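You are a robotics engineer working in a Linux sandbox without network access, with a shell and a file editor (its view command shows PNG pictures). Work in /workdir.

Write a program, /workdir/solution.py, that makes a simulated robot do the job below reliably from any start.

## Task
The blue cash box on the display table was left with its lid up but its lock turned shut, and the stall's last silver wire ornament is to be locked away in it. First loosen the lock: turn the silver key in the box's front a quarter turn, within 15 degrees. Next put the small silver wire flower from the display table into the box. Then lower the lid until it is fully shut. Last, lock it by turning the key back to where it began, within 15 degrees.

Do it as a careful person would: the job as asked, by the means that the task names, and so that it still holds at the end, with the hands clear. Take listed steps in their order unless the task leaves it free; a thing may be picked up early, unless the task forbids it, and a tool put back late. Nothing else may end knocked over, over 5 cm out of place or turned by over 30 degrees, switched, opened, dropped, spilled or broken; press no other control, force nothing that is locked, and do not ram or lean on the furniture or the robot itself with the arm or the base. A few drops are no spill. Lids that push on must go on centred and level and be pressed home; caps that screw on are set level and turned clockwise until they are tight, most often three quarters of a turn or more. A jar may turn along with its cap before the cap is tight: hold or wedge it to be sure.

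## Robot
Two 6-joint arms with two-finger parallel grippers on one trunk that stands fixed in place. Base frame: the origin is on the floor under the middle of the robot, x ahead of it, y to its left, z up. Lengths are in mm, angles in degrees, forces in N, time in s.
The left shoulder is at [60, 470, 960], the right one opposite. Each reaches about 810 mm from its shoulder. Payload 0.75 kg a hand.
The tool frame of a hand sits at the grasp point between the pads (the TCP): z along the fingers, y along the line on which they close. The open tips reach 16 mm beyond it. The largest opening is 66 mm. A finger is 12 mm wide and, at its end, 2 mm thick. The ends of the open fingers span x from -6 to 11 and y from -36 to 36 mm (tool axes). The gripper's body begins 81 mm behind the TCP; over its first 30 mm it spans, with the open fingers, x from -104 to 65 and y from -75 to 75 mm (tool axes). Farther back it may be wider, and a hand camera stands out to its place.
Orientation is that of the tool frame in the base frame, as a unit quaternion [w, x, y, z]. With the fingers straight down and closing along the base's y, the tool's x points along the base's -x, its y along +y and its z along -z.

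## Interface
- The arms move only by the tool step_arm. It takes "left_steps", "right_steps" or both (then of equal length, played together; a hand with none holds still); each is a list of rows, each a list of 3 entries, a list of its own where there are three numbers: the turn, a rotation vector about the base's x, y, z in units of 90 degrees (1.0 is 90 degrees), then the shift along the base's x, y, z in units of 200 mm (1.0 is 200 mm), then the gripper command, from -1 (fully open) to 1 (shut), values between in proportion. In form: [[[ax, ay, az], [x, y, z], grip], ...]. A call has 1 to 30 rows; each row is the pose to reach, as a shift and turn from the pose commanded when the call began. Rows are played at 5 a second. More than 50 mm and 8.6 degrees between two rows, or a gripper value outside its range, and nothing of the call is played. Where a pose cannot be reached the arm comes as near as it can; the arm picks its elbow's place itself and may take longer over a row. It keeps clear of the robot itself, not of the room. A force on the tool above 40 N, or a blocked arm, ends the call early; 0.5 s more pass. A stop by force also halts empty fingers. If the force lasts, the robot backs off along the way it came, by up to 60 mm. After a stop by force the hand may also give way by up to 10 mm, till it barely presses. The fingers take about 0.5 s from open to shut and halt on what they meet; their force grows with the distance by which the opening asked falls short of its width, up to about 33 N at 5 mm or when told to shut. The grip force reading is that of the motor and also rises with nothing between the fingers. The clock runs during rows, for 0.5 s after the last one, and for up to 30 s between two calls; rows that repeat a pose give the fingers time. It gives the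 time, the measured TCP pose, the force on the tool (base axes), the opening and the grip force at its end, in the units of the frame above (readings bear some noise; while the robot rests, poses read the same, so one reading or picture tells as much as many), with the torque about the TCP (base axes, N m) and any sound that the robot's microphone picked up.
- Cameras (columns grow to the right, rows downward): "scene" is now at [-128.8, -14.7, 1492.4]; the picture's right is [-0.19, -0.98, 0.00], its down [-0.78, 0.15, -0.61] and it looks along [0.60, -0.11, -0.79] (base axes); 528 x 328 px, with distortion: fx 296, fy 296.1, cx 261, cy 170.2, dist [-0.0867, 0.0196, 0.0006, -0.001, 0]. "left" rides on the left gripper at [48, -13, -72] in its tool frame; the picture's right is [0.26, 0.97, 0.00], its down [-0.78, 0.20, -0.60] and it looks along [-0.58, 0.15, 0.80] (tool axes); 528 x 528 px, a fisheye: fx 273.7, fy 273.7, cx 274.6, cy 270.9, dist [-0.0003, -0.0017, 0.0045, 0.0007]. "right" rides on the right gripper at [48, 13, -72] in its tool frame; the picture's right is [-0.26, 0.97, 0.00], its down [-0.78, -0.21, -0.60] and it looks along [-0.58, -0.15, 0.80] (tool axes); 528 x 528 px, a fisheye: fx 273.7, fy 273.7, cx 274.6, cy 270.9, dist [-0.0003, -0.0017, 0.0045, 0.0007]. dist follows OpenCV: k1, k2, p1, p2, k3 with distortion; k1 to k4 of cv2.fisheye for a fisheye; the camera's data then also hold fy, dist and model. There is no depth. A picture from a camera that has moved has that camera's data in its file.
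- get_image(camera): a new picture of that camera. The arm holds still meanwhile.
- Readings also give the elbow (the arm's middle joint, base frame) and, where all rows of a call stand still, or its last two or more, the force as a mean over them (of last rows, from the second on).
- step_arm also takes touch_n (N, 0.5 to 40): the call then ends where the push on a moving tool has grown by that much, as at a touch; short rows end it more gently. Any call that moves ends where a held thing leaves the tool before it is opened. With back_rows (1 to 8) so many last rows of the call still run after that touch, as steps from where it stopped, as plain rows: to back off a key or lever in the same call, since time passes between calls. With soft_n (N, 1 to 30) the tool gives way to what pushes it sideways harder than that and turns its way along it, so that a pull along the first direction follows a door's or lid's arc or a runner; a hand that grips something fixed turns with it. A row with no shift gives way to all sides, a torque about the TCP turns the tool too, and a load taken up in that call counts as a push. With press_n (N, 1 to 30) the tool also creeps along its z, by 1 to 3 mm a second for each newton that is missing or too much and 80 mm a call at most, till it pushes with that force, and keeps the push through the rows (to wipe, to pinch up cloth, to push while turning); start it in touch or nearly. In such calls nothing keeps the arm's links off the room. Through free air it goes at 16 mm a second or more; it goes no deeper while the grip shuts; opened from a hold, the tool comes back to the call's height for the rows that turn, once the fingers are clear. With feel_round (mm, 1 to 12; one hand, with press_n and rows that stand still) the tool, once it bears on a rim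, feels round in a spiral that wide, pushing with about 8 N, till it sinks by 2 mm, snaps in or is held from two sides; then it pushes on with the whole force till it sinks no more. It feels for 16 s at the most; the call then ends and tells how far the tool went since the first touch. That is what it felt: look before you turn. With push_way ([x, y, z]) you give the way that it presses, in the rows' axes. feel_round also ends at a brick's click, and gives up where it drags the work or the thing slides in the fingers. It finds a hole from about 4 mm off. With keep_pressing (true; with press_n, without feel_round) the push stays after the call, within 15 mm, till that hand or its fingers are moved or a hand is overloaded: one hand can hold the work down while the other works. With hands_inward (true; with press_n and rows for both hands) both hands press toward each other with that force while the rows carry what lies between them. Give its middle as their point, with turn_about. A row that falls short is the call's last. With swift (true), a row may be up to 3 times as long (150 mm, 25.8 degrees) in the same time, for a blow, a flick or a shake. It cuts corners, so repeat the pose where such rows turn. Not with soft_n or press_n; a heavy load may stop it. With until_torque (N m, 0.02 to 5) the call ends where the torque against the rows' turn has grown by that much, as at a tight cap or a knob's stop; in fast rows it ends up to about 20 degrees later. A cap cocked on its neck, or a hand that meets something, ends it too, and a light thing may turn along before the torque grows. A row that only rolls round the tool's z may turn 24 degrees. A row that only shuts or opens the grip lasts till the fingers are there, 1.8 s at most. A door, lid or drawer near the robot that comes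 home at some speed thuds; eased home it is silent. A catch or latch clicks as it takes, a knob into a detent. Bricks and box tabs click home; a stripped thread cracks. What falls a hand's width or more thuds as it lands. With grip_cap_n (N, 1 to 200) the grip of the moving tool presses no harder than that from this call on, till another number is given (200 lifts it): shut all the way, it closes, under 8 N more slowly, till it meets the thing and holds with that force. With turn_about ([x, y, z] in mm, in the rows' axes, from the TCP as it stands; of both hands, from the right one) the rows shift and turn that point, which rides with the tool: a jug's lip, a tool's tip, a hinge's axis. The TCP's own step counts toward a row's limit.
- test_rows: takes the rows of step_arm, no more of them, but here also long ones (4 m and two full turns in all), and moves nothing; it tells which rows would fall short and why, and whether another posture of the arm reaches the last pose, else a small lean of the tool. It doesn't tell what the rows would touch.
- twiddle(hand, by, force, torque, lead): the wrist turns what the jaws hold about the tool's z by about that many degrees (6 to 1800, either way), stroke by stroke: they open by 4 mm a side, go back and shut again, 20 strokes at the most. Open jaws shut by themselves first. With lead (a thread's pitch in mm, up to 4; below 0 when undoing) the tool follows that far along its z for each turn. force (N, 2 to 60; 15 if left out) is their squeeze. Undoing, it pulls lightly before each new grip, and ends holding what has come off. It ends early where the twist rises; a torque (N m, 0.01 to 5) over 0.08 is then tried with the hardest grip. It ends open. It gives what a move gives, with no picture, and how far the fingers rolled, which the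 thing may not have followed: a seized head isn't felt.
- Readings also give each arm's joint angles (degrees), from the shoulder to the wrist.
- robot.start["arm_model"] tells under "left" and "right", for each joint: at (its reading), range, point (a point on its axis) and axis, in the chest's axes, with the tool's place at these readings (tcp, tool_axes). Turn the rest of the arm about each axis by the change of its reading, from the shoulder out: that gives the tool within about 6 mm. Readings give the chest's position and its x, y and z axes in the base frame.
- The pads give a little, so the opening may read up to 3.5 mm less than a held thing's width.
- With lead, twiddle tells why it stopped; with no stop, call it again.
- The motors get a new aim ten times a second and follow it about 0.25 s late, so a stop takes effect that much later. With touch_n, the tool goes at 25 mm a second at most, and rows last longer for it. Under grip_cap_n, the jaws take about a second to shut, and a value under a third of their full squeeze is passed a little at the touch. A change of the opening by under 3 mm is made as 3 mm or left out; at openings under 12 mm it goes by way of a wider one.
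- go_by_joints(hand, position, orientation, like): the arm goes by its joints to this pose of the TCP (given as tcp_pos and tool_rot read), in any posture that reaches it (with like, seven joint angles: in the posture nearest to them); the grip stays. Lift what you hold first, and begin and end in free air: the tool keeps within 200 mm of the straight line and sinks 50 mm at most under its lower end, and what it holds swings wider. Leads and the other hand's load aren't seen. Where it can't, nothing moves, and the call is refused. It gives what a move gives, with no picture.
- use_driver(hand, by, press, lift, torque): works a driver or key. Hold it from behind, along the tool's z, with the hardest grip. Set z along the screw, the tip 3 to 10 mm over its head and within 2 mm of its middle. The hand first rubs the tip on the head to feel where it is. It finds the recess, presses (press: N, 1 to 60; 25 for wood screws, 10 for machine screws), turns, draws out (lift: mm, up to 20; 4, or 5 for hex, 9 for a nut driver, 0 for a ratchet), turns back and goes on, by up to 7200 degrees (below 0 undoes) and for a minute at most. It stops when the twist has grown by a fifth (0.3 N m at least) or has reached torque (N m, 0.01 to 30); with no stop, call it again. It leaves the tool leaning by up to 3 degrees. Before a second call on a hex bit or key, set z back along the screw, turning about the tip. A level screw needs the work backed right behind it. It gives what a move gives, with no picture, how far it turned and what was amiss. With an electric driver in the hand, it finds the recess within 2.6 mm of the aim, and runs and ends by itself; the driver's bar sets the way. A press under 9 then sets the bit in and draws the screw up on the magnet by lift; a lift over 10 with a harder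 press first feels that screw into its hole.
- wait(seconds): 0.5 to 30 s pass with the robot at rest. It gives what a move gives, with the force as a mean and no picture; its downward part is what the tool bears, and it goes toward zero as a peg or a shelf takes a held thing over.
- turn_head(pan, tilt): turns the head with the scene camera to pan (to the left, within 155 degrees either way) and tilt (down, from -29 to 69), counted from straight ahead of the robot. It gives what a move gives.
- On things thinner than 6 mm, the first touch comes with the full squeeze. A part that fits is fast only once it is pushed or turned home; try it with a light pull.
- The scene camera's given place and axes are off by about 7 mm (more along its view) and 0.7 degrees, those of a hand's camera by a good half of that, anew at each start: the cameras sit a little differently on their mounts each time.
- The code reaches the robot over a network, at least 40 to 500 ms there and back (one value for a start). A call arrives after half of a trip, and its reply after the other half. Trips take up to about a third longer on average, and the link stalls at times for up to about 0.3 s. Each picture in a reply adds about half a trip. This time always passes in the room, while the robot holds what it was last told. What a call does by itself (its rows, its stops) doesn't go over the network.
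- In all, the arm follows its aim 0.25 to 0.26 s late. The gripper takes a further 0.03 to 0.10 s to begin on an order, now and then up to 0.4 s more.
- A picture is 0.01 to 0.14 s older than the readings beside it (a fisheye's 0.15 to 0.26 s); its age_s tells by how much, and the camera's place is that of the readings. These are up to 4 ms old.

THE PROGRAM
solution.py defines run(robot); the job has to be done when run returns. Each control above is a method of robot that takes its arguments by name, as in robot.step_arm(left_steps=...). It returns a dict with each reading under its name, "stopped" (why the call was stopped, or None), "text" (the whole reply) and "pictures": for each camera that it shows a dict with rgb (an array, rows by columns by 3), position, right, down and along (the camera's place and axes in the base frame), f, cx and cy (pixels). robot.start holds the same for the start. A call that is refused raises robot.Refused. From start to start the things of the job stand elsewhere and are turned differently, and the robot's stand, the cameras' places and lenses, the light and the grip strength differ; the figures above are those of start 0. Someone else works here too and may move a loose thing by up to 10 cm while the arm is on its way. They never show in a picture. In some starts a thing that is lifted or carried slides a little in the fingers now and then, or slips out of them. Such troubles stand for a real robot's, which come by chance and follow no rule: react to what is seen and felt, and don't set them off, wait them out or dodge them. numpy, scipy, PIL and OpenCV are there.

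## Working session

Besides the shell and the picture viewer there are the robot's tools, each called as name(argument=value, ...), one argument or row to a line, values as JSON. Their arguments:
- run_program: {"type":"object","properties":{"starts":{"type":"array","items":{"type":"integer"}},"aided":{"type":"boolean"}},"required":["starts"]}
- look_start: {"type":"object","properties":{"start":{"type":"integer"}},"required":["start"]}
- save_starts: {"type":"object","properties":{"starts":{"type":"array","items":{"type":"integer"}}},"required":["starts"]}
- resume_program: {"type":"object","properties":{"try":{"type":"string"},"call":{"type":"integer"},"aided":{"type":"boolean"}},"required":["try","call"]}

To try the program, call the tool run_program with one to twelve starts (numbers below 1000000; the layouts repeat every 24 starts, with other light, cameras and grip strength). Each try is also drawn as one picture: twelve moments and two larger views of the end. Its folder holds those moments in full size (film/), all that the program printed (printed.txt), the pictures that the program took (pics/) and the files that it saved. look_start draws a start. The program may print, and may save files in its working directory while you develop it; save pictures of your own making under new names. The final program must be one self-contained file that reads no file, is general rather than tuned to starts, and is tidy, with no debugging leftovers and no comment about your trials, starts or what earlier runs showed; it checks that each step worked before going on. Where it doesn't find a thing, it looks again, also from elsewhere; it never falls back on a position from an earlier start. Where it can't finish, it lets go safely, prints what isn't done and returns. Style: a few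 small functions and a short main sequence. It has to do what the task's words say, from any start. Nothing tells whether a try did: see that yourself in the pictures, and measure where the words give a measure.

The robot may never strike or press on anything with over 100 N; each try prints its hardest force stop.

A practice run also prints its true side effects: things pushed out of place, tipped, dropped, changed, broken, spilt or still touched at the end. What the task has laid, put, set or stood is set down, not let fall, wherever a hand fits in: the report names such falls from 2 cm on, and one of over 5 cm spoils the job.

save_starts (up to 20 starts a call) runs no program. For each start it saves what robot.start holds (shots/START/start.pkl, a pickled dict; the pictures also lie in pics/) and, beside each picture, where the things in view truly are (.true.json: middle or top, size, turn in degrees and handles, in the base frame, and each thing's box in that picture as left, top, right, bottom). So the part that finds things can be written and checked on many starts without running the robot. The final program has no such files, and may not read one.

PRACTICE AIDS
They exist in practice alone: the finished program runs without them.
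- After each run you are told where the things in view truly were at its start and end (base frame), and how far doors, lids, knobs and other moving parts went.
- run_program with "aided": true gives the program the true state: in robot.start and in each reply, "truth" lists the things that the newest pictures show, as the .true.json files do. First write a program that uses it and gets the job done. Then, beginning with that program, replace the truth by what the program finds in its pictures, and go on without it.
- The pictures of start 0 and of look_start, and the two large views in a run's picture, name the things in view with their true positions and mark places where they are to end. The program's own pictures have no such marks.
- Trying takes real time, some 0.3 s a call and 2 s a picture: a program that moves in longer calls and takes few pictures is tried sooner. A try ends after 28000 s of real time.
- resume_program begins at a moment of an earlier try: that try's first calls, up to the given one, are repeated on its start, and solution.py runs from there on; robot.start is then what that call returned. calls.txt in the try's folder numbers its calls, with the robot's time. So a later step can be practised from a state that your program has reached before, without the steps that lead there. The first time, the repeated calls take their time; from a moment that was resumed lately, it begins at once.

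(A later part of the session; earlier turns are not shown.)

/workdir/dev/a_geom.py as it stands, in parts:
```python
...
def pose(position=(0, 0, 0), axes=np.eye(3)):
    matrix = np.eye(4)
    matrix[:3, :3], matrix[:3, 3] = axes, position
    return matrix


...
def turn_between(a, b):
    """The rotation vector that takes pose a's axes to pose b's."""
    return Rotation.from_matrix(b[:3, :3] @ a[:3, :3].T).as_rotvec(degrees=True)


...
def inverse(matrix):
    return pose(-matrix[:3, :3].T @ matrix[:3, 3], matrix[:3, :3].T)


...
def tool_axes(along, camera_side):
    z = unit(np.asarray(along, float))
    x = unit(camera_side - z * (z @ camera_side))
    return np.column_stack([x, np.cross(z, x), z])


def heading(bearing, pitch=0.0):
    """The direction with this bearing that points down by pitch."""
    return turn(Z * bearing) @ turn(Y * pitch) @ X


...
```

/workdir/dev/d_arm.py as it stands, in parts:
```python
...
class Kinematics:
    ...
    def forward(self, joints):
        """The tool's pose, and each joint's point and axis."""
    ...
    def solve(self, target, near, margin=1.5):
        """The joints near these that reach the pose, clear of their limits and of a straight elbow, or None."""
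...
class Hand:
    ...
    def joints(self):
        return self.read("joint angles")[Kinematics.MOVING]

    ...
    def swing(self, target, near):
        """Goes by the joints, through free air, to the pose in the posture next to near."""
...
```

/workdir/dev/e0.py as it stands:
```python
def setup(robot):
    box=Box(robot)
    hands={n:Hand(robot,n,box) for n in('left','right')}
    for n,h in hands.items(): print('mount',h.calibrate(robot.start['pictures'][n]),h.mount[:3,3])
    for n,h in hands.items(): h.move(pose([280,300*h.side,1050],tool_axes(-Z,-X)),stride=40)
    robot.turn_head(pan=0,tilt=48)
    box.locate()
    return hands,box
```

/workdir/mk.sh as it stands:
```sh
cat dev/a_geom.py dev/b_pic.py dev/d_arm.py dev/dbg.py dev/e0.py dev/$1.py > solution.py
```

run_program(
  starts=[8],
  aided=true,
)

```text
start 8: the program ran to its end; ended at 75 s after 61 calls; force stops 0; side effects: none; picture: runs/010_start8/film.png
truly, at the start (base frame, mm): cash box key middle [502.0, 67.0, 774.0], turned to 0.0 degrees (shut 0.0, open 90.0); wire flower middle [569.0, -119.0, 762.0], turned 74.0 degrees; cash box middle [586.0, 95.0, 768.0], turned -70.0 degrees; cash box lid middle [707.0, 139.0, 874.0], turned to 105.0 degrees (shut 0.0, open 105.0); potted pink roses middle [538.0, -250.0, 814.0], turned -90.0 degrees
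truly, at the end (base frame, mm): cash box key middle [502.0, 67.0, 774.0], turned to 0.0 degrees (shut 0.0, open 90.0); wire flower middle [569.0, -119.0, 762.0], turned 74.0 degrees; cash box middle [586.0, 95.0, 768.0], turned -70.0 degrees; cash box lid middle [707.0, 139.0, 874.0], turned to 105.0 degrees (shut 0.0, open 105.0); potted pink roses middle [538.0, -250.0, 814.0], turned -90.0 degrees; blue card pack middle [657.0, -220.0, 787.0], turned -98.0 degrees; blue card pack middle [675.0, -222.0, 787.0], turned -98.0 degrees; right acrylic card tray middle [675.0, -222.0, 785.0], turned -98.0 degrees; blue card pack middle [692.0, -225.0, 787.0], turned -98.0 degrees; contact card bundle middle [562.0, -389.0, 773.0], turned -104.0 degrees; business card stand middle [562.0, -389.0, 760.0], turned -104.0 degrees; picture sign middle [614.0, -402.0, 826.0], turned -104.0 degrees; ribbed blue vase middle [800.0, -256.0, 863.0], turned -90.0 degrees; white dahlia bouquet middle [788.0, -236.0, 988.0], turned -90.0 degrees; yellow daisy sprig middle [898.0, -94.0, 897.0], turned -89.0 degrees; slim clear vase middle [910.0, -109.0, 797.0], turned -90.0 degrees
truly, parts that move: cash box key turns from 0 (shut) to 90 (open) degrees: 0 at the start, 0 to 0 on the way, 0 at the end; cash box lid turns from 0 (shut) to 105 (open) degrees: 105 at the start, 105 to 105 on the way, 105 at the end
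 -120.  900.] err [-1.9 -0.9 -5.5] F [-3. -3.  4.] 
move [30.  0.  0.] 3+0 t=47.0 cmd [ 550. -120.  900.] err [-3.3 -1.5 -8.5] F [-14. -15.   1.] 
move [0. 0. 0.] 1+0    t=47.8 cmd [ 550. -120.  900.] err [-3.  -1.4 -8.5] F [-14. -14.   1.] 
move [0. 0. 0.] 1+0    t=48.6 cmd [ 550. -120.  900.] err [-2.9 -1.4 -8.4] F [-13. -14.   0.] 
move [0. 0. 0.] 1+0    t=49.4 cmd [ 550. -120.  900.] err [-2.5 -1.3 -8. ] F [-12. -12.   2.] 
move [-30.  30.   0.] 3+0 t=50.6 cmd [520. -90. 900.] err [-1.5 -3.  -7.4] F [-13. -16.   1.] 
wait                   t=51.8 cmd [520. -90. 900.] err [-1.5 -2.8 -7.6] F [-12. -16.   1.] 
wait                   t=52.9 cmd [520. -90. 900.] err [-1.5 -2.7 -7.5] F [-10. -14.   1.] 
wait                   t=54.0 cmd [520. -90. 900.] err [-1.5 -2.5 -7.5] F [-10. -13.   2.] 
wait                   t=55.1 cmd [520. -90. 900.] err [-1.3 -2.1 -7.8] F [ -9. -12.   2.] 
move [ 0. -3.  0.] 1+0 t=56.0 cmd [520. -93. 900.] err [-2.1 -0.3 -9.9] F [4. 6. 3.] 
wait                   t=57.0 cmd [520. -93. 900.] err [ -2.1  -0.5 -10.3] F [4. 5. 3.] 
wait                   t=58.1 cmd [520. -93. 900.] err [ -2.1  -0.5 -10.5] F [3. 5. 3.] 
move [ 0. -3.  0.] 1+0 t=59.0 cmd [520. -96. 900.] err [ -2.7  -0.1 -14. ] F [6. 9. 2.] 
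wait                   t=60.1 cmd [520. -96. 900.] err [ -3.   -0.6 -15.3] F [6. 9. 2.] 
wait                   t=61.2 cmd [520. -96. 900.] err [ -3.   -0.7 -15.5] F [6. 9. 0.] 
move [ 0.  0. -3.] 1+0 t=62.0 cmd [520. -96. 897.] err [ -2.4  -0.2 -12.4] F [6. 7. 2.] 
wait                   t=63.1 cmd [520. -96. 897.] err [ -2.4  -0.4 -12.6] F [4. 8. 2.] 
wait                   t=64.2 cmd [520. -96. 897.] err [ -2.4  -0.6 -12.7] F [3. 5. 2.] 
move [ 0.  0. -3.] 1+0 t=65.0 cmd [520. -96. 894.] err [-2.  -0.2 -9.9] F [5. 7. 3.] 
wait                   t=66.1 cmd [520. -96. 894.] err [ -2.1  -0.4 -10.1] F [4. 5. 3.] 
wait                   t=67.2 cmd [520. -96. 894.] err [ -2.2  -0.5 -10.4] F [4. 5. 2.] 
move [0. 0. 3.] 1+0    t=68.0 cmd [520. -96. 897.] err [ -2.2  -0.6 -13.5] F [-3. -2. -1.] 
wait                   t=69.1 cmd [520. -96. 897.] err [ -2.1  -0.6 -13.5] F [-2. -3. -2.] 
wait                   t=70.2 cmd [520. -96. 897.] err [ -2.1  -0.7 -13.5] F [-2. -1. -0.] 
move [  0.   0. -40.] 4+0 t=72.4 cmd [520. -96. 857.] err [-1.3 -0.4 -4.3] F [-0.  0.  5.] 
wait                   t=73.5 cmd [520. -96. 857.] err [-1.7 -0.4 -4.6] F [0. 1. 6.] 
wait                   t=74.7 cmd [520. -96. 857.] err [-1.7 -0.5 -5. ] F [-1.  0.  5.]
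```

```bash
cd /workdir && cat runs/010_start8/printed.txt | cut -c1-150
```

```text
mount True [ 47.3 -11.7 -69.2]
mount True [ 42.7   9.8 -71.1]
  [2.0] l step_arm  box-rel [ 281.   298.8 1051.1] q [ 38. -14. 107.   0.  88.  38.] w 66.0 0.1 F [10. -8.  7.] M [0.3 0.3 0. ]  
  [3.8] r step_arm  box-rel [ 280.  -298.1 1051.7] q [ 38. -15. 107.   0.  88.  38.] w 66.0 0.1 F [9. 8. 5.] M [-0.2  0.2 -0. ]  
  locate True (array([598.9,  92.7, 740. ]), np.float64(20.2))
  [9.6] r go_by_joints  box-rel [-151.3 -175.9  152.3] q [ 49.  38.  74. -43.  58. -95.] w 66.0 0.1 F [-11. -14.   2.] M [-0.1  0.2 -0.3]  
wait                   t=10.7 cmd [ 520. -120.  900.] err [-2.2 -4.3 -7.6] F [-11. -12.   2.] 
wait                   t=11.8 cmd [ 520. -120.  900.] err [-2.1 -3.9 -7.6] F [-10. -11.   2.] 
wait                   t=12.9 cmd [ 520. -120.  900.] err [-2.1 -3.7 -7.5] F [ -9. -10.   2.] 
wait                   t=14.0 cmd [ 520. -120.  900.] err [-2.  -3.4 -7.5] F [ -8. -10.   2.] 
move [ 0.  0. 60.] 2+0 t=15.0 cmd [ 520. -120.  960.] err [ -2.5  -4.1 -31.9] F [ 1.  0. -7.] 
wait                   t=16.1 cmd [ 520. -120.  960.] err [ -2.7  -3.8 -31.4] F [ 2.  1. -8.] 
wait                   t=17.2 cmd [ 520. -120.  960.] err [ -2.5  -3.6 -30.7] F [ 3.  1. -8.] 
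wait                   t=18.3 cmd [ 520. -120.  960.] err [ -2.5  -3.6 -29.8] F [ 3.  3. -7.] 
wait                   t=19.4 cmd [ 520. -120.  960.] err [ -2.2  -3.3 -29.4] F [ 4.  2. -8.] 
wait                   t=20.5 cmd [ 520. -120.  960.] err [ -2.2  -3.1 -28.9] F [ 5.  4. -6.] 
move [  0.   0. -60.] 2+0 t=21.5 cmd [ 520. -120.  900.] err [-1.3 -1.9 -2.9] F [2. 2. 6.] 
wait                   t=22.6 cmd [ 520. -120.  900.] err [-1.8 -2.  -4.5] F [-2. -2.  4.] 
wait                   t=23.7 cmd [ 520. -120.  900.] err [-1.9 -2.  -4.8] F [-2. -2.  5.] 
wait                   t=24.8 cmd [ 520. -120.  900.] err [-1.8 -2.3 -5. ] F [-2. -2.  4.] 
wait                   t=26.0 cmd [ 520. -120.  900.] err [-1.9 -2.3 -5.3] F [-2. -3.  4.] 
wait                   t=27.1 cmd [ 520. -120.  900.] err [-2.  -2.3 -5.5] F [-2. -2.  4.] 
move [ 0.  0. 60.] 2+0 t=28.2 cmd [ 520. -120.  960.] err [ -2.3  -2.1 -32.8] F [ 1. -0. -8.] 
move [  0.   0. -60.] 6+0 t=30.0 cmd [ 520. -120.  900.] err [-1.8 -0.5 -3.2] F [1. 2. 5.] 
wait                   t=31.1 cmd [ 520. -120.  900.] err [-1.8 -0.7 -4. ] F [-1.  2.  5.] 
wait                   t=32.2 cmd [ 520. -120.  900.] err [-1.9 -0.8 -4.4] F [-1. -1.  5.] 
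wait                   t=33.3 cmd [ 520. -120.  900.] err [-2.  -0.9 -4.7] F [-1. -0.  4.] 
wait                   t=34.4 cmd [ 520. -120.  900.] err [-2.1 -1.  -5. ] F [-1. -1.  4.] 
wait                   t=35.5 cmd [ 520. -120.  900.] err [-2.  -1.  -5.3] F [-2. -1.  4.] 
move [ 0.  0. 60.] 6+5 t=38.3 cmd [ 520. -120.  960.] err [ -2.4  -1.4 -32.4] F [ 3.  4. -9.] 
move [  0.   0. -60.] 6+5 t=41.2 cmd [ 520. -120.  900.] err [-1.5 -0.7 -4.5] F [1. 2. 5.] 
wait                   t=42.3 cmd [ 520. -120.  900.] err [-1.6 -0.8 -4.9] F [1. 0. 6.] 
wait                   t=43.4 cmd [ 520. -120.  900.] err [-1.7 -0.8 -4.9] F [1. 1. 4.] 
move [0. 0. 0.] 1+0    t=44.2 cmd [ 520. -120.  900.] err [-1.7 -0.9 -5.1] F [-3. -2.  5.] 
move [0. 0. 0.] 5+0    t=45.8 cmd [ 520. -120.  900.] err [-1.9 -0.9 -5.5] F [-3. -3.  4.] 
move [30.  0.  0.] 3+0 t=47.0 cmd [ 550. -120.  900.] err [-3.3 -1.5 -8.5] F [-14. -15.   1.] 
move [0. 0. 0.] 1+0    t=47.8 cmd [ 550. -120.  900.] err [-3.  -1.4 -8.5] F [-14. -14.   1.] 
move [0. 0. 0.] 1+0    t=48.6 cmd [ 550. -120.  900.] err [-2.9 -1.4 -8.4] F [-13. -14.   0.] 
move [0. 0. 0.] 1+0    t=49.4 cmd [ 550. -120.  900.] err [-2.5 -1.3 -8. ] F [-12. -12.   2.] 
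move [-30.  30.   0.] 3+0 t=50.6 cmd [520. -90. 900.] err [-1.5 -3.  -7.4] F [-13. -16.   1.] 
wait                   t=51.8 cmd [520. -90. 900.] err [-1.5 -2.8 -7.6] F [-12. -16.   1.] 
wait                   t=52.9 cmd [520. -90. 900.] err [-1.5 -2.7 -7.5] F [-10. -14.   1.] 
wait                   t=54.0 cmd [520. -90. 900.] err [-1.5 -2.5 -7.5] F [-10. -13.   2.] 
wait                   t=55.1 cmd [520. -90. 900.] err [-1.3 -2.1 -7.8] F [ -9. -12.   2.] 
move [ 0. -3.  0.] 1+0 t=56.0 cmd [520. -93. 900.] err [-2.1 -0.3 -9.9] F [4. 6. 3.] 
wait                   t=57.0 cmd [520. -93. 900.] err [ -2.1  -0.5 -10.3] F [4. 5. 3.] 
wait                   t=58.1 cmd [520. -93. 900.] err [ -2.1  -0.5 -10.5] F [3. 5. 3.] 
move [ 0. -3.  0.] 1+0 t=59.0 cmd [520. -96. 900.] err [ -2.7  -0.1 -14. ] F [6. 9. 2.] 
wait                   t=60.1 cmd [520. -96. 900.] err [ -3.   -0.6 -15.3] F [6. 9. 2.] 
wait                   t=61.2 cmd [520. -96. 900.] err [ -3.   -0.7 -15.5] F [6. 9. 0.] 
move [ 0.  0. -3.] 1+0 t=62.0 cmd [520. -96. 897.] err [ -2.4  -0.2 -12.4] F [6. 7. 2.] 
wait                   t=63.1 cmd [520. -96. 897.] err [ -2.4  -0.4 -12.6] F [4. 8. 2.] 
wait                   t=64.2 cmd [520. -96. 897.] err [ -2.4  -0.6 -12.7] F [3. 5. 2.] 
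move [ 0.  0. -3.] 1+0 t=65.0 cmd [520. -96. 894.] err [-2.  -0.2 -9.9] F [5. 7. 3.] 
wait                   t=66.1 cmd [520. -96. 894.] err [ -2.1  -0.4 -10.1] F [4. 5. 3.] 
wait                   t=67.2 cmd [520. -96. 894.] err [ -2.2  -0.5 -10.4] F [4. 5. 2.] 
move [0. 0. 3.] 1+0    t=68.0 cmd [520. -96. 897.] err [ -2.2  -0.6 -13.5] F [-3. -2. -1.] 
wait                   t=69.1 cmd [520. -96. 897.] err [ -2.1  -0.6 -13.5] F [-2. -3. -2.] 
wait                   t=70.2 cmd [520. -96. 897.] err [ -2.1  -0.7 -13.5] F [-2. -1. -0.] 
move [  0.   0. -40.] 4+0 t=72.4 cmd [520. -96. 857.] err [-1.3 -0.4 -4.3] F [-0.  0.  5.] 
wait                   t=73.5 cmd [520. -96. 857.] err [-1.7 -0.4 -4.6] F [0. 1. 6.] 
wait                   t=74.7 cmd [520. -96. 857.] err [-1.7 -0.5 -5. ] F [-1.  0.  5.] 
```

```bash
cd /workdir && cat > dev/e6.py <<'E'
def run(robot):
    np.set_printoptions(precision=2)
    hands,box=setup(robot)
    def ax(b,p): return tool_axes(heading(b,p),Z)
    for name,P,near in (('right',pose([520,-120,950],ax(-15,50)),[50,10,80,-40,60,-130]),('right',pose([380,0,830],ax(10,38)),[50,50,80,-100,50,-30]),('left',pose([380,100,830],ax(10,38)),[63,55,84,-105,81,-29])):
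        h=hands[name]
        h.swing(P,near)
        q0=h.joints.copy();qc=q0.copy()
        print(name,q0, 'abs lag',h.arm.solve(h.arm.forward(q0)[0]@inverse(h.reading)@P,q0)-q0)
        def mv(d,n=2):
            a=h.arm.forward(qc)[0];qc[:]+=d;b=h.arm.forward(qc)[0]
            rows=[[(turn_between(a,b)/90*(i+1)/n).tolist(),((b-a)[:3,3]/200*(i+1)/n).tolist(),-1] for i in range(n)]
            r=robot.step_arm(**{name+'_steps':rows});h.state={**h.state,**r}
            print('  d',d,'cmd-q',qc-h.joints,r['stopped'] or '')
        s=np.array([1,-1,-1,1,1,1.])
        mv(s*4,3)
        for i in range(6): mv(-s*0.7,1)
        mv(-s*4,3)
        for i in range(6): mv(s*0.7,1)
        mv(s*4,3)
        h.swing(pose([280,300*h.side,1050],tool_axes(-Z,-X)),[38,-15,107,0,88,38])
E
sh mk.sh e6
```

```text
(no output)
```

run_program(
  starts=[8,33,40],
  aided=true,
)

```text
start 8: the program ran to its end; ended at 62 s after 55 calls; force stops 0; side effects: none; picture: runs/011_start8/film.png
truly, at the start (base frame, mm): cash box key middle [502.0, 67.0, 774.0], turned to 0.0 degrees (shut 0.0, open 90.0); wire flower middle [569.0, -119.0, 762.0], turned 74.0 degrees; cash box middle [586.0, 95.0, 768.0], turned -70.0 degrees; cash box lid middle [707.0, 139.0, 874.0], turned to 105.0 degrees (shut 0.0, open 105.0); potted pink roses middle [538.0, -250.0, 814.0], turned -90.0 degrees
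truly, at the end (base frame, mm): cash box key middle [502.0, 67.0, 774.0], turned to 0.0 degrees (shut 0.0, open 90.0); wire flower middle [569.0, -119.0, 762.0], turned 74.0 degrees; cash box middle [586.0, 95.0, 768.0], turned -70.0 degrees; cash box lid middle [707.0, 139.0, 874.0], turned to 105.0 degrees (shut 0.0, open 105.0); potted pink roses middle [538.0, -250.0, 814.0], turned -90.0 degrees; black loop flower middle [564.0, -513.0, 836.0], turned -89.0 degrees; contact card bundle middle [562.0, -389.0, 773.0], turned -104.0 degrees; picture sign middle [614.0, -402.0, 826.0], turned -104.0 degrees; potted scarlet roses middle [585.0, 409.0, 813.0], turned -90.0 degrees; business card stand middle [562.0, -389.0, 760.0], turned -104.0 degrees
truly, parts that move: cash box key turns from 0 (shut) to 90 (open) degrees: 0 at the start, 0 to 0 on the way, 0 at the end; cash box lid turns from 0 (shut) to 105 (open) degrees: 105 at the start, 105 to 105 on the way, 105 at the end
 -0.7 -0.7 -0.7] cmd-q [-0.2 -0.5  0.9  0.2  0.3  0.1] 
  d [-0.7  0.7  0.7 -0.7 -0.7 -0.7] cmd-q [-0.3  0.1  0.5  0.8  0.5 -0.3] 
  d [-0.7  0.7  0.7 -0.7 -0.7 -0.7] cmd-q [-0.4 -0.1  1.1 -0.3 -0.   0.5] 
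  d [-0.7  0.7  0.7 -0.7 -0.7 -0.7] cmd-q [-0.4  0.   1.  -0.2  0.1  0.4] 
  d [-4.  4.  4. -4. -4. -4.] cmd-q [-0.3  0.5  0.4  0.1  0.4 -0.1] 
  d [ 0.7 -0.7 -0.7  0.7  0.7  0.7] cmd-q [-0.  -0.3 -0.3  0.2  0.9  0.5] 
  d [ 0.7 -0.7 -0.7  0.7  0.7  0.7] cmd-q [-0.1 -1.  -0.3  0.4  0.8  0.2] 
  d [ 0.7 -0.7 -0.7  0.7  0.7  0.7] cmd-q [-0.1 -1.7  0.1  0.3  0.6  0.4] 
  d [ 0.7 -0.7 -0.7  0.7  0.7  0.7] cmd-q [ 0.1 -2.3 -0.2  0.4  0.8  0.3] 
  d [ 0.7 -0.7 -0.7  0.7  0.7  0.7] cmd-q [ 0.  -2.4 -0.1  0.6  0.7  0.3] 
  d [ 0.7 -0.7 -0.7  0.7  0.7  0.7] cmd-q [ 0.1 -2.4  0.   0.5  0.8  0.7] 
  d [ 4. -4. -4.  4.  4.  4.] cmd-q [ 0.  -2.7  0.3  0.5  0.5  0.9] 
  [44.2] r go_by_joints  box-rel [-431.4  -256.99  302.2 ] q [ 38. -14. 108.  -0.  87.  37.] w 66.0 0.0 F [10.  9.  2.] M [ 0.13 -0.26  0.04]  
  [46.4] l go_by_joints  box-rel [-201.88   89.35   84.5 ] q [ 67.  36. 102. -68.  56. -54.] w 66.0 0.0 F [-5. 13.  5.] M [ 0.21 -0.15  0.39]  
left [ 67.3  35.6 101.7 -68.3  55.7 -54.3] abs lag [ 0.21 -0.16 -0.9  -0.26  0.03 -0.54]
  d [ 4. -4. -4.  4.  4.  4.] cmd-q [ 0.  -2.5  0.1  0.5  0.3  0.4] 
  d [-0.7  0.7  0.7 -0.7 -0.7 -0.7] cmd-q [-0.4 -1.8  0.9  0.2 -0.3 -0.2] 
  d [-0.7  0.7  0.7 -0.7 -0.7 -0.7] cmd-q [-0.3 -1.1  1.   0.4 -0.2 -0.1] 
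  d [-0.7  0.7  0.7 -0.7 -0.7 -0.7] cmd-q [-0.3 -0.4  1.3 -0.1 -0.4  0.2] 
  d [-0.7  0.7  0.7 -0.7 -0.7 -0.7] cmd-q [-0.4 -0.3  1.1  0.2 -0.4 -0. ] 
  d [-0.7  0.7  0.7 -0.7 -0.7 -0.7] cmd-q [-0.3 -0.1  1.  -0.2 -0.1  0.4] 
  d [-0.7  0.7  0.7 -0.7 -0.7 -0.7] cmd-q [-0.4 -0.1  1.1  0.1 -0.2  0.2] 
  d [-4.  4.  4. -4. -4. -4.] cmd-q [-0.4  0.   1.1 -0.3 -0.3  0.3] 
  d [ 0.7 -0.7 -0.7  0.7  0.7  0.7] cmd-q [-0.  -0.8  0.4 -0.3  0.4  0.9] 
  d [ 0.7 -0.7 -0.7  0.7  0.7  0.7] cmd-q [-0.  -1.4  0.2  0.1  0.3  0.7] 
  d [ 0.7 -0.7 -0.7  0.7  0.7  0.7] cmd-q [-0.  -2.1  0.   0.4  0.4  0.5] 
  d [ 0.7 -0.7 -0.7  0.7  0.7  0.7] cmd-q [-0.  -2.3  0.3 -0.1  0.3  1. ] 
  d [ 0.7 -0.7 -0.7  0.7  0.7  0.7] cmd-q [ 0.  -2.4  0.4  0.   0.2  0.9] 
  d [ 0.7 -0.7 -0.7  0.7  0.7  0.7] cmd-q [ 0.1 -2.2  0.   0.4  0.6  0.7] 
  d [ 4. -4. -4.  4.  4.  4.] cmd-q [ 0.1 -2.6  0.3  0.5  0.3  0.5] 
  [61.9] l go_by_joints  box-rel [-225.81  301.15  303.5 ] q [ 38. -14. 108.  -0.  87.  37.] w 66.0 0.0 F [ 10. -10.   4.] M [-0.22 -0.42 -0.04]

start 33: the program ran to its end; ended at 60 s after 55 calls; force stops 0; side effects: none; picture: runs/011_start33/film.png
truly, at the start (base frame, mm): cash box key middle [508.0, 77.0, 774.0], turned to 0.0 degrees (shut 0.0, open 90.0); wire flower middle [559.0, -94.0, 762.0], turned 92.0 degrees; cash box middle [593.0, 103.0, 768.0], turned -72.0 degrees; cash box lid middle [715.0, 144.0, 874.0], turned to 105.0 degrees (shut 0.0, open 105.0); potted scarlet roses middle [585.0, 409.0, 813.0], turned -90.0 degrees; potted pink roses middle [538.0, -250.0, 814.0], turned -90.0 degrees; green flower card middle [775.0, 289.0, 1019.0], turned -90.0 degrees; pink flower card middle [799.0, 231.0, 1107.0], turned -90.0 degrees
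truly, at the end (base frame, mm): cash box key middle [508.0, 77.0, 774.0], turned to 0.0 degrees (shut 0.0, open 90.0); wire flower middle [559.0, -94.0, 762.0], turned 92.0 degrees; cash box middle [593.0, 103.0, 768.0], turned -72.0 degrees; cash box lid middle [715.0, 144.0, 874.0], turned to 105.0 degrees (shut 0.0, open 105.0); potted pink roses middle [538.0, -250.0, 814.0], turned -90.0 degrees; black loop flower middle [563.0, -513.0, 836.0], turned -89.0 degrees; contact card bundle middle [561.0, -389.0, 773.0], turned -104.0 degrees; picture sign middle [614.0, -402.0, 826.0], turned -104.0 degrees; potted scarlet roses middle [585.0, 409.0, 813.0], turned -90.0 degrees; business card stand middle [561.0, -389.0, 760.0], turned -104.0 degrees
truly, parts that move: cash box key turns from 0 (shut) to 90 (open) degrees: 0 at the start, 0 to 0 on the way, 0 at the end; cash box lid turns from 0 (shut) to 105 (open) degrees: 105 at the start, 105 to 105 on the way, 105 at the end
0.7 -0.7 -0.7 -0.7] cmd-q [-0.3 -0.7  1.7 -0.5 -0.1  0.9] 
  d [-0.7  0.7  0.7 -0.7 -0.7 -0.7] cmd-q [-0.3 -0.1  1.   0.4  0.2  0.2] 
  d [-0.7  0.7  0.7 -0.7 -0.7 -0.7] cmd-q [-0.3 -0.2  1.   0.2  0.4  0.2] 
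  d [-0.7  0.7  0.7 -0.7 -0.7 -0.7] cmd-q [-0.2 -0.2  1.4 -0.3  0.2  0.7] 
  d [-4.  4.  4. -4. -4. -4.] cmd-q [-0.2  0.4  0.8 -0.2  0.4  0.8] 
  d [ 0.7 -0.7 -0.7  0.7  0.7  0.7] cmd-q [ 0.1 -0.3  0.1 -0.3  0.8  1.3] 
  d [ 0.7 -0.7 -0.7  0.7  0.7  0.7] cmd-q [ 0.1 -1.  -0.2  0.2  0.9  0.6] 
  d [ 0.7 -0.7 -0.7  0.7  0.7  0.7] cmd-q [ 0.1 -1.7  0.   0.1  0.6  0.9] 
  d [ 0.7 -0.7 -0.7  0.7  0.7  0.7] cmd-q [ 0.1 -2.3 -0.1  0.3  0.9  0.7] 
  d [ 0.7 -0.7 -0.7  0.7  0.7  0.7] cmd-q [ 0.2 -2.3 -0.2  0.7  0.9  0.6] 
  d [ 0.7 -0.7 -0.7  0.7  0.7  0.7] cmd-q [ 0.2 -2.5  0.2  0.   0.6  0.8] 
  d [ 4. -4. -4.  4.  4.  4.] cmd-q [ 0.  -2.6  0.   0.7  0.5  0.4] 
  [43.1] r go_by_joints  box-rel [-421.34 -292.25  303.7 ] q [ 38. -14. 108.  -0.  87.  37.] w 66.0 0.1 F [10.  8.  4.] M [ 0.19 -0.35  0.04]  
  [45.2] l go_by_joints  box-rel [-204.94   62.74   84.  ] q [ 67.  36. 101. -68.  56. -55.] w 66.0 0.1 F [-6. 13.  5.] M [ 0.14 -0.08  0.31]  
left [ 67.3  35.8 101.4 -67.9  56.  -54.7] abs lag [ 0.16 -0.31 -0.67 -0.63 -0.24 -0.16]
  d [ 4. -4. -4.  4.  4.  4.] cmd-q [ 0.  -2.4 -0.2  1.1  0.5  0. ] 
  d [-0.7  0.7  0.7 -0.7 -0.7 -0.7] cmd-q [-0.4 -1.5  0.5  0.7  0.1 -0.7] 
  d [-0.7  0.7  0.7 -0.7 -0.7 -0.7] cmd-q [-0.4 -0.8  0.8  0.5 -0.  -0.7] 
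  d [-0.7  0.7  0.7 -0.7 -0.7 -0.7] cmd-q [-0.4 -0.2  0.8  0.4  0.1 -0.3] 
  d [-0.7  0.7  0.7 -0.7 -0.7 -0.7] cmd-q [-0.4  0.   0.7  0.6  0.2 -0.5] 
  d [-0.7  0.7  0.7 -0.7 -0.7 -0.7] cmd-q [-0.2  0.1  0.6  0.4  0.4 -0.2] 
  d [-0.7  0.7  0.7 -0.7 -0.7 -0.7] cmd-q [-0.3 -0.1  1.   0.3  0.1 -0.2] 
  d [-4.  4.  4. -4. -4. -4.] cmd-q [-0.4  0.2  0.5  0.4  0.4 -0.6] 
  d [ 0.7 -0.7 -0.7  0.7  0.7  0.7] cmd-q [-0.1 -0.7 -0.1  0.6  0.6  0.2] 
  d [ 0.7 -0.7 -0.7  0.7  0.7  0.7] cmd-q [ 0.1 -1.3 -0.2  0.5  0.8  0.2] 
  d [ 0.7 -0.7 -0.7  0.7  0.7  0.7] cmd-q [-0.1 -1.9 -0.3  0.7  0.7  0.1] 
  d [ 0.7 -0.7 -0.7  0.7  0.7  0.7] cmd-q [-0.1 -1.9 -0.4  0.8  0.7  0.1] 
  d [ 0.7 -0.7 -0.7  0.7  0.7  0.7] cmd-q [-0.1 -1.9 -0.4  0.6  0.6 -0.1] 
  d [ 0.7 -0.7 -0.7  0.7  0.7  0.7] cmd-q [-0.1 -2.  -0.5  0.8  0.6  0.1] 
  d [ 4. -4. -4.  4.  4.  4.] cmd-q [-0.1 -2.4  0.   0.8  0.3  0.1] 
  [60.3] l go_by_joints  box-rel [-236.62  273.56  303.7 ] q [ 38. -14. 108.  -0.  87.  38.] w 66.0 0.0 F [ 9. -9.  5.] M [-0.11 -0.29 -0.03]

start 40: the program ran to its end; ended at 62 s after 55 calls; force stops 0; side effects: none; picture: runs/011_start40/film.png
truly, at the start (base frame, mm): cash box key middle [481.0, 130.0, 774.0], turned to 0.0 degrees (shut 0.0, open 90.0); wire flower middle [530.0, -74.0, 762.0], turned -66.0 degrees; cash box middle [568.0, 147.0, 768.0], turned -78.0 degrees; cash box lid middle [694.0, 174.0, 874.0], turned to 105.0 degrees (shut 0.0, open 105.0); potted scarlet roses middle [585.0, 409.0, 813.0], turned -90.0 degrees; green flower card middle [775.0, 289.0, 1019.0], turned -90.0 degrees; potted pink roses middle [538.0, -250.0, 814.0], turned -90.0 degrees; pink flower card middle [799.0, 231.0, 1107.0], turned -90.0 degrees
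truly, at the end (base frame, mm): cash box key middle [481.0, 130.0, 774.0], turned to 0.0 degrees (shut 0.0, open 90.0); wire flower middle [530.0, -74.0, 762.0], turned -66.0 degrees; cash box middle [568.0, 147.0, 768.0], turned -78.0 degrees; cash box lid middle [694.0, 174.0, 874.0], turned to 105.0 degrees (shut 0.0, open 105.0); potted pink roses middle [538.0, -250.0, 814.0], turned -90.0 degrees; black loop flower middle [563.0, -513.0, 836.0], turned -89.0 degrees; contact card bundle middle [561.0, -389.0, 773.0], turned -104.0 degrees; picture sign middle [614.0, -402.0, 826.0], turned -104.0 degrees; business card stand middle [561.0, -389.0, 760.0], turned -104.0 degrees; potted scarlet roses middle [585.0, 409.0, 813.0], turned -90.0 degrees
truly, parts that move: cash box key turns from 0 (shut) to 90 (open) degrees: 0 at the start, 0 to 0 on the way, 0 at the end; cash box lid turns from 0 (shut) to 105 (open) degrees: 105 at the start, 105 to 105 on the way, 105 at the end
 -0.7 -0.7 -0.7] cmd-q [-0.4 -0.6  1.2  0.4 -0.2 -0.1] 
  d [-0.7  0.7  0.7 -0.7 -0.7 -0.7] cmd-q [-0.3 -0.1  1.3  0.1 -0.4  0.1] 
  d [-0.7  0.7  0.7 -0.7 -0.7 -0.7] cmd-q [-0.3  0.   1.1  0.1 -0.1 -0. ] 
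  d [-0.7  0.7  0.7 -0.7 -0.7 -0.7] cmd-q [-0.3  0.   0.9  0.4  0.1 -0.3] 
  d [-4.  4.  4. -4. -4. -4.] cmd-q [-0.3  0.4  0.5  0.6  0.2 -0.7] 
  d [ 0.7 -0.7 -0.7  0.7  0.7  0.7] cmd-q [-0.  -0.4 -0.2  0.6  0.6 -0. ] 
  d [ 0.7 -0.7 -0.7  0.7  0.7  0.7] cmd-q [ 0.  -1.1 -0.2  0.6  0.6 -0.2] 
  d [ 0.7 -0.7 -0.7  0.7  0.7  0.7] cmd-q [ 0.  -1.8  0.1  0.2  0.3  0.4] 
  d [ 0.7 -0.7 -0.7  0.7  0.7  0.7] cmd-q [ 0.  -2.5 -0.1  0.9  0.6 -0.1] 
  d [ 0.7 -0.7 -0.7  0.7  0.7  0.7] cmd-q [ 0.  -2.5 -0.2  0.9  0.5 -0.3] 
  d [ 0.7 -0.7 -0.7  0.7  0.7  0.7] cmd-q [ 0.1 -2.5 -0.1  0.6  0.5  0.2] 
  d [ 4. -4. -4.  4.  4.  4.] cmd-q [ 0.  -2.9  0.3  0.9  0.3  0.1] 
  [44.1] r go_by_joints  box-rel [-372.39 -377.    303.1 ] q [ 38. -14. 108.  -0.  87.  37.] w 66.1 0.0 F [10.  9.  4.] M [ 0.14 -0.32  0.04]  
  [46.3] l go_by_joints  box-rel [-193.16   -2.82   85.9 ] q [ 67.  36. 102. -68.  56. -54.] w 66.1 0.0 F [-5. 11.  6.] M [ 0.16 -0.08  0.3 ]  
left [ 67.3  35.5 101.7 -68.3  55.7 -54.4] abs lag [ 0.2   0.03 -0.89 -0.33  0.03 -0.4 ]
  d [ 4. -4. -4.  4.  4.  4.] cmd-q [ 0.  -2.9  0.4  0.5  0.2  0.6] 
  d [-0.7  0.7  0.7 -0.7 -0.7 -0.7] cmd-q [-0.4 -2.2  1.2  0.2 -0.3  0. ] 
  d [-0.7  0.7  0.7 -0.7 -0.7 -0.7] cmd-q [-0.3 -1.5  1.   0.3 -0.2 -0.1] 
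  d [-0.7  0.7  0.7 -0.7 -0.7 -0.7] cmd-q [-0.2 -0.8  1.1  0.1 -0.   0.2] 
  d [-0.7  0.7  0.7 -0.7 -0.7 -0.7] cmd-q [-0.2 -0.3  1.2 -0.  -0.1 -0. ] 
  d [-0.7  0.7  0.7 -0.7 -0.7 -0.7] cmd-q [-0.2 -0.2  1.2 -0.1 -0.   0.4] 
  d [-0.7  0.7  0.7 -0.7 -0.7 -0.7] cmd-q [-0.3 -0.2  1.2 -0.2 -0.3  0.4] 
  d [-4.  4.  4. -4. -4. -4.] cmd-q [-0.3  0.2  0.8 -0.  -0.   0.1] 
  d [ 0.7 -0.7 -0.7  0.7  0.7  0.7] cmd-q [ 0.1 -0.6  0.   0.5  0.5  0.2] 
  d [ 0.7 -0.7 -0.7  0.7  0.7  0.7] cmd-q [-0.1 -1.3  0.2  0.1  0.2  0.5] 
  d [ 0.7 -0.7 -0.7  0.7  0.7  0.7] cmd-q [-0.  -2.   0.2  0.1  0.3  0.6] 
  d [ 0.7 -0.7 -0.7  0.7  0.7  0.7] cmd-q [-0.  -2.3  0.   0.4  0.5  0.4] 
  d [ 0.7 -0.7 -0.7  0.7  0.7  0.7] cmd-q [ 0.  -2.4  0.1  0.3  0.5  0.3] 
  d [ 0.7 -0.7 -0.7  0.7  0.7  0.7] cmd-q [ 0.1 -2.5  0.1  0.4  0.4  0.5] 
  d [ 4. -4. -4.  4.  4.  4.] cmd-q [ 0.  -2.9  0.7  0.1 -0.1  0.7] 
  [62.2] l go_by_joints  box-rel [-245.92  204.61  301.9 ] q [ 38. -14. 108.  -0.  87.  37.] w 66.1 0.1 F [ 12. -10.   4.] M [-0.17 -0.31 -0.03]
```

```bash
cd /workdir && for s in 8 33 40; do grep -v box-rel runs/011_start$s/printed.txt | cut -c1-150 | sed 's/.*cmd-q//' | head -$([ $s = 8 ] && echo 60 || echo 20); done
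```

```text
mount True [ 47.27 -11.74 -69.15]
mount True [ 42.7    9.75 -71.11]
  locate True (array([598.92,  92.66, 740.  ]), np.float64(20.2))
right [  48.6   34.6   70.1  -40.    63.2 -101.2] abs lag [ 0.17 -0.23 -0.76 -0.55 -0.34 -0.18]
 [-0.1 -2.4  0.1  0.5  0.4  0.7] 
 [-0.4 -1.7  0.7  0.2  0.1  0. ] 
 [-0.4 -1.   0.8  0.3  0.1 -0. ] 
 [-0.5 -0.3  0.6  0.3  0.2 -0.3] 
 [-0.4  0.1  0.6  0.2  0.2 -0.2] 
 [-0.3  0.   0.9 -0.1 -0.1  0.1] 
 [-0.4  0.2  0.5  0.2  0.2  0.2] 
 [-0.3  0.2  0.5 -0.2  0.2  0.1] 
 [ 0.1 -0.6 -0.3  0.2  1.   0.7] 
 [-0.  -1.3 -0.5  0.5  1.   0.4] 
 [ 0.1 -2.  -0.5  0.4  0.9  0.6] 
 [ 0.1 -2.5 -0.1  0.3  0.6  0.8] 
 [ 0.  -2.4 -0.4  0.6  0.9  0.4] 
 [ 0.2 -2.4 -0.3  0.4  0.9  0.7] 
 [ 0.  -2.8  0.3  0.8  0.3  0.4] 
right [ 69.4  41.6  89.5 -72.1  45.8 -67.5] abs lag [ 0.12 -0.33 -0.64 -0.36 -0.41 -0.51]
 [ 0.  -2.7  0.6  0.1  0.2  0.9] 
 [-0.3 -1.9  1.  -0.2  0.2  0.6] 
 [-0.4 -1.2  1.1  0.2 -0.   0. ] 
 [-0.2 -0.5  0.9  0.2  0.3  0.1] 
 [-0.3  0.1  0.5  0.8  0.5 -0.3] 
 [-0.4 -0.1  1.1 -0.3 -0.   0.5] 
 [-0.4  0.   1.  -0.2  0.1  0.4] 
 [-0.3  0.5  0.4  0.1  0.4 -0.1] 
 [-0.  -0.3 -0.3  0.2  0.9  0.5] 
 [-0.1 -1.  -0.3  0.4  0.8  0.2] 
 [-0.1 -1.7  0.1  0.3  0.6  0.4] 
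 [ 0.1 -2.3 -0.2  0.4  0.8  0.3] 
 [ 0.  -2.4 -0.1  0.6  0.7  0.3] 
 [ 0.1 -2.4  0.   0.5  0.8  0.7] 
 [ 0.  -2.7  0.3  0.5  0.5  0.9] 
left [ 67.3  35.6 101.7 -68.3  55.7 -54.3] abs lag [ 0.21 -0.16 -0.9  -0.26  0.03 -0.54]
 [ 0.  -2.5  0.1  0.5  0.3  0.4] 
 [-0.4 -1.8  0.9  0.2 -0.3 -0.2] 
 [-0.3 -1.1  1.   0.4 -0.2 -0.1] 
 [-0.3 -0.4  1.3 -0.1 -0.4  0.2] 
 [-0.4 -0.3  1.1  0.2 -0.4 -0. ] 
 [-0.3 -0.1  1.  -0.2 -0.1  0.4] 
 [-0.4 -0.1  1.1  0.1 -0.2  0.2] 
 [-0.4  0.   1.1 -0.3 -0.3  0.3] 
 [-0.  -0.8  0.4 -0.3  0.4  0.9] 
 [-0.  -1.4  0.2  0.1  0.3  0.7] 
 [-0.  -2.1  0.   0.4  0.4  0.5] 
 [-0.  -2.3  0.3 -0.1  0.3  1. ] 
 [ 0.  -2.4  0.4  0.   0.2  0.9] 
 [ 0.1 -2.2  0.   0.4  0.6  0.7] 
 [ 0.1 -2.6  0.3  0.5  0.3  0.5] 
mount True [ 48.61 -11.26 -68.08]
mount True [ 40.97  20.3  -68.24]
  locate True (array([592.49, 111.05, 740.  ]), np.float64(18.1))
right [  48.6   34.6   70.5  -40.2   62.8 -100.9] abs lag [ 0.12 -0.29 -1.04 -0.2  -0.04 -0.58]
 [ 0.  -2.8  0.9  0.4 -0.2  1.2] 
 [-0.3 -2.   1.7 -0.1 -0.7  0.4] 
 [-0.4 -1.3  1.8 -0.1 -0.7  0.3] 
 [-0.3 -0.7  1.6 -0.1 -0.5  0.5] 
 [-0.3 -0.2  1.6 -0.2 -0.5  0.5] 
 [-0.5 -0.1  1.3 -0.  -0.4  0.3] 
 [-0.3  0.2  1.  -0.4 -0.1  0.4] 
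 [-0.4  0.4  0.8 -0.4 -0.1  0.5] 
 [-0.1 -0.3  0.   0.1  0.1  0.7] 
 [-0.  -1.  -0.1  0.2  0.3  0.5] 
 [-0.  -1.7  0.  -0.   0.4  0.6] 
 [-0.1 -2.4  0.2  0.3 -0.   0.7] 
 [ 0.  -2.5  0.2  0.1  0.1  0.9] 
 [ 0.  -2.4 -0.1  0.4  0.4  0.6] 
 [ 0.  -2.7  0.4  0.5  0.2  0.7] 
right [ 69.5  41.6  89.6 -72.2  45.8 -67.2] abs lag [ 0.07 -0.28 -0.86 -0.35 -0.34 -0.67]
mount True [ 47.07 -10.59 -69.84]
mount True [ 49.61  12.21 -69.48]
  locate True (array([566.76, 150.06, 740.  ]), np.float64(12.3))
right [  48.6   34.6   70.2  -39.9   63.2 -101.2] abs lag [ 0.19 -0.32 -0.7  -0.5  -0.45 -0.27]
 [-0.1 -3.3  0.9  0.9  0.1  0.5] 
 [-0.4 -2.5  1.7  0.1 -0.2  0.4] 
 [-0.3 -1.8  1.4  0.3  0.1  0.2] 
 [-0.2 -1.   1.2 -0.   0.2  0.3] 
 [-0.3 -0.3  0.7  0.3  0.5 -0.2] 
 [-0.3  0.1  0.6  0.4  0.5 -0.4] 
 [-0.3  0.   0.9  0.2  0.1 -0.1] 
 [-0.3  0.6  0.3 -0.1  0.5 -0. ] 
 [-0.1 -0.2 -0.4  0.5  0.8  0.1] 
 [-0.1 -0.9 -0.2  0.4  0.4  0.6] 
 [-0.  -1.6 -0.4  0.2  0.8  0.6] 
 [-0.  -2.2 -0.1  0.4  0.5  0.6] 
 [ 0.  -2.5 -0.1  0.3  0.6  0.7] 
 [ 0.  -2.4 -0.3  0.6  0.8  0.5] 
 [-0.1 -2.7  0.2  0.7  0.3  0.3] 
right [ 69.4  41.5  89.6 -71.8  45.5 -68. ] abs lag [ 0.17 -0.21 -0.83 -0.65 -0.05 -0.03]
```

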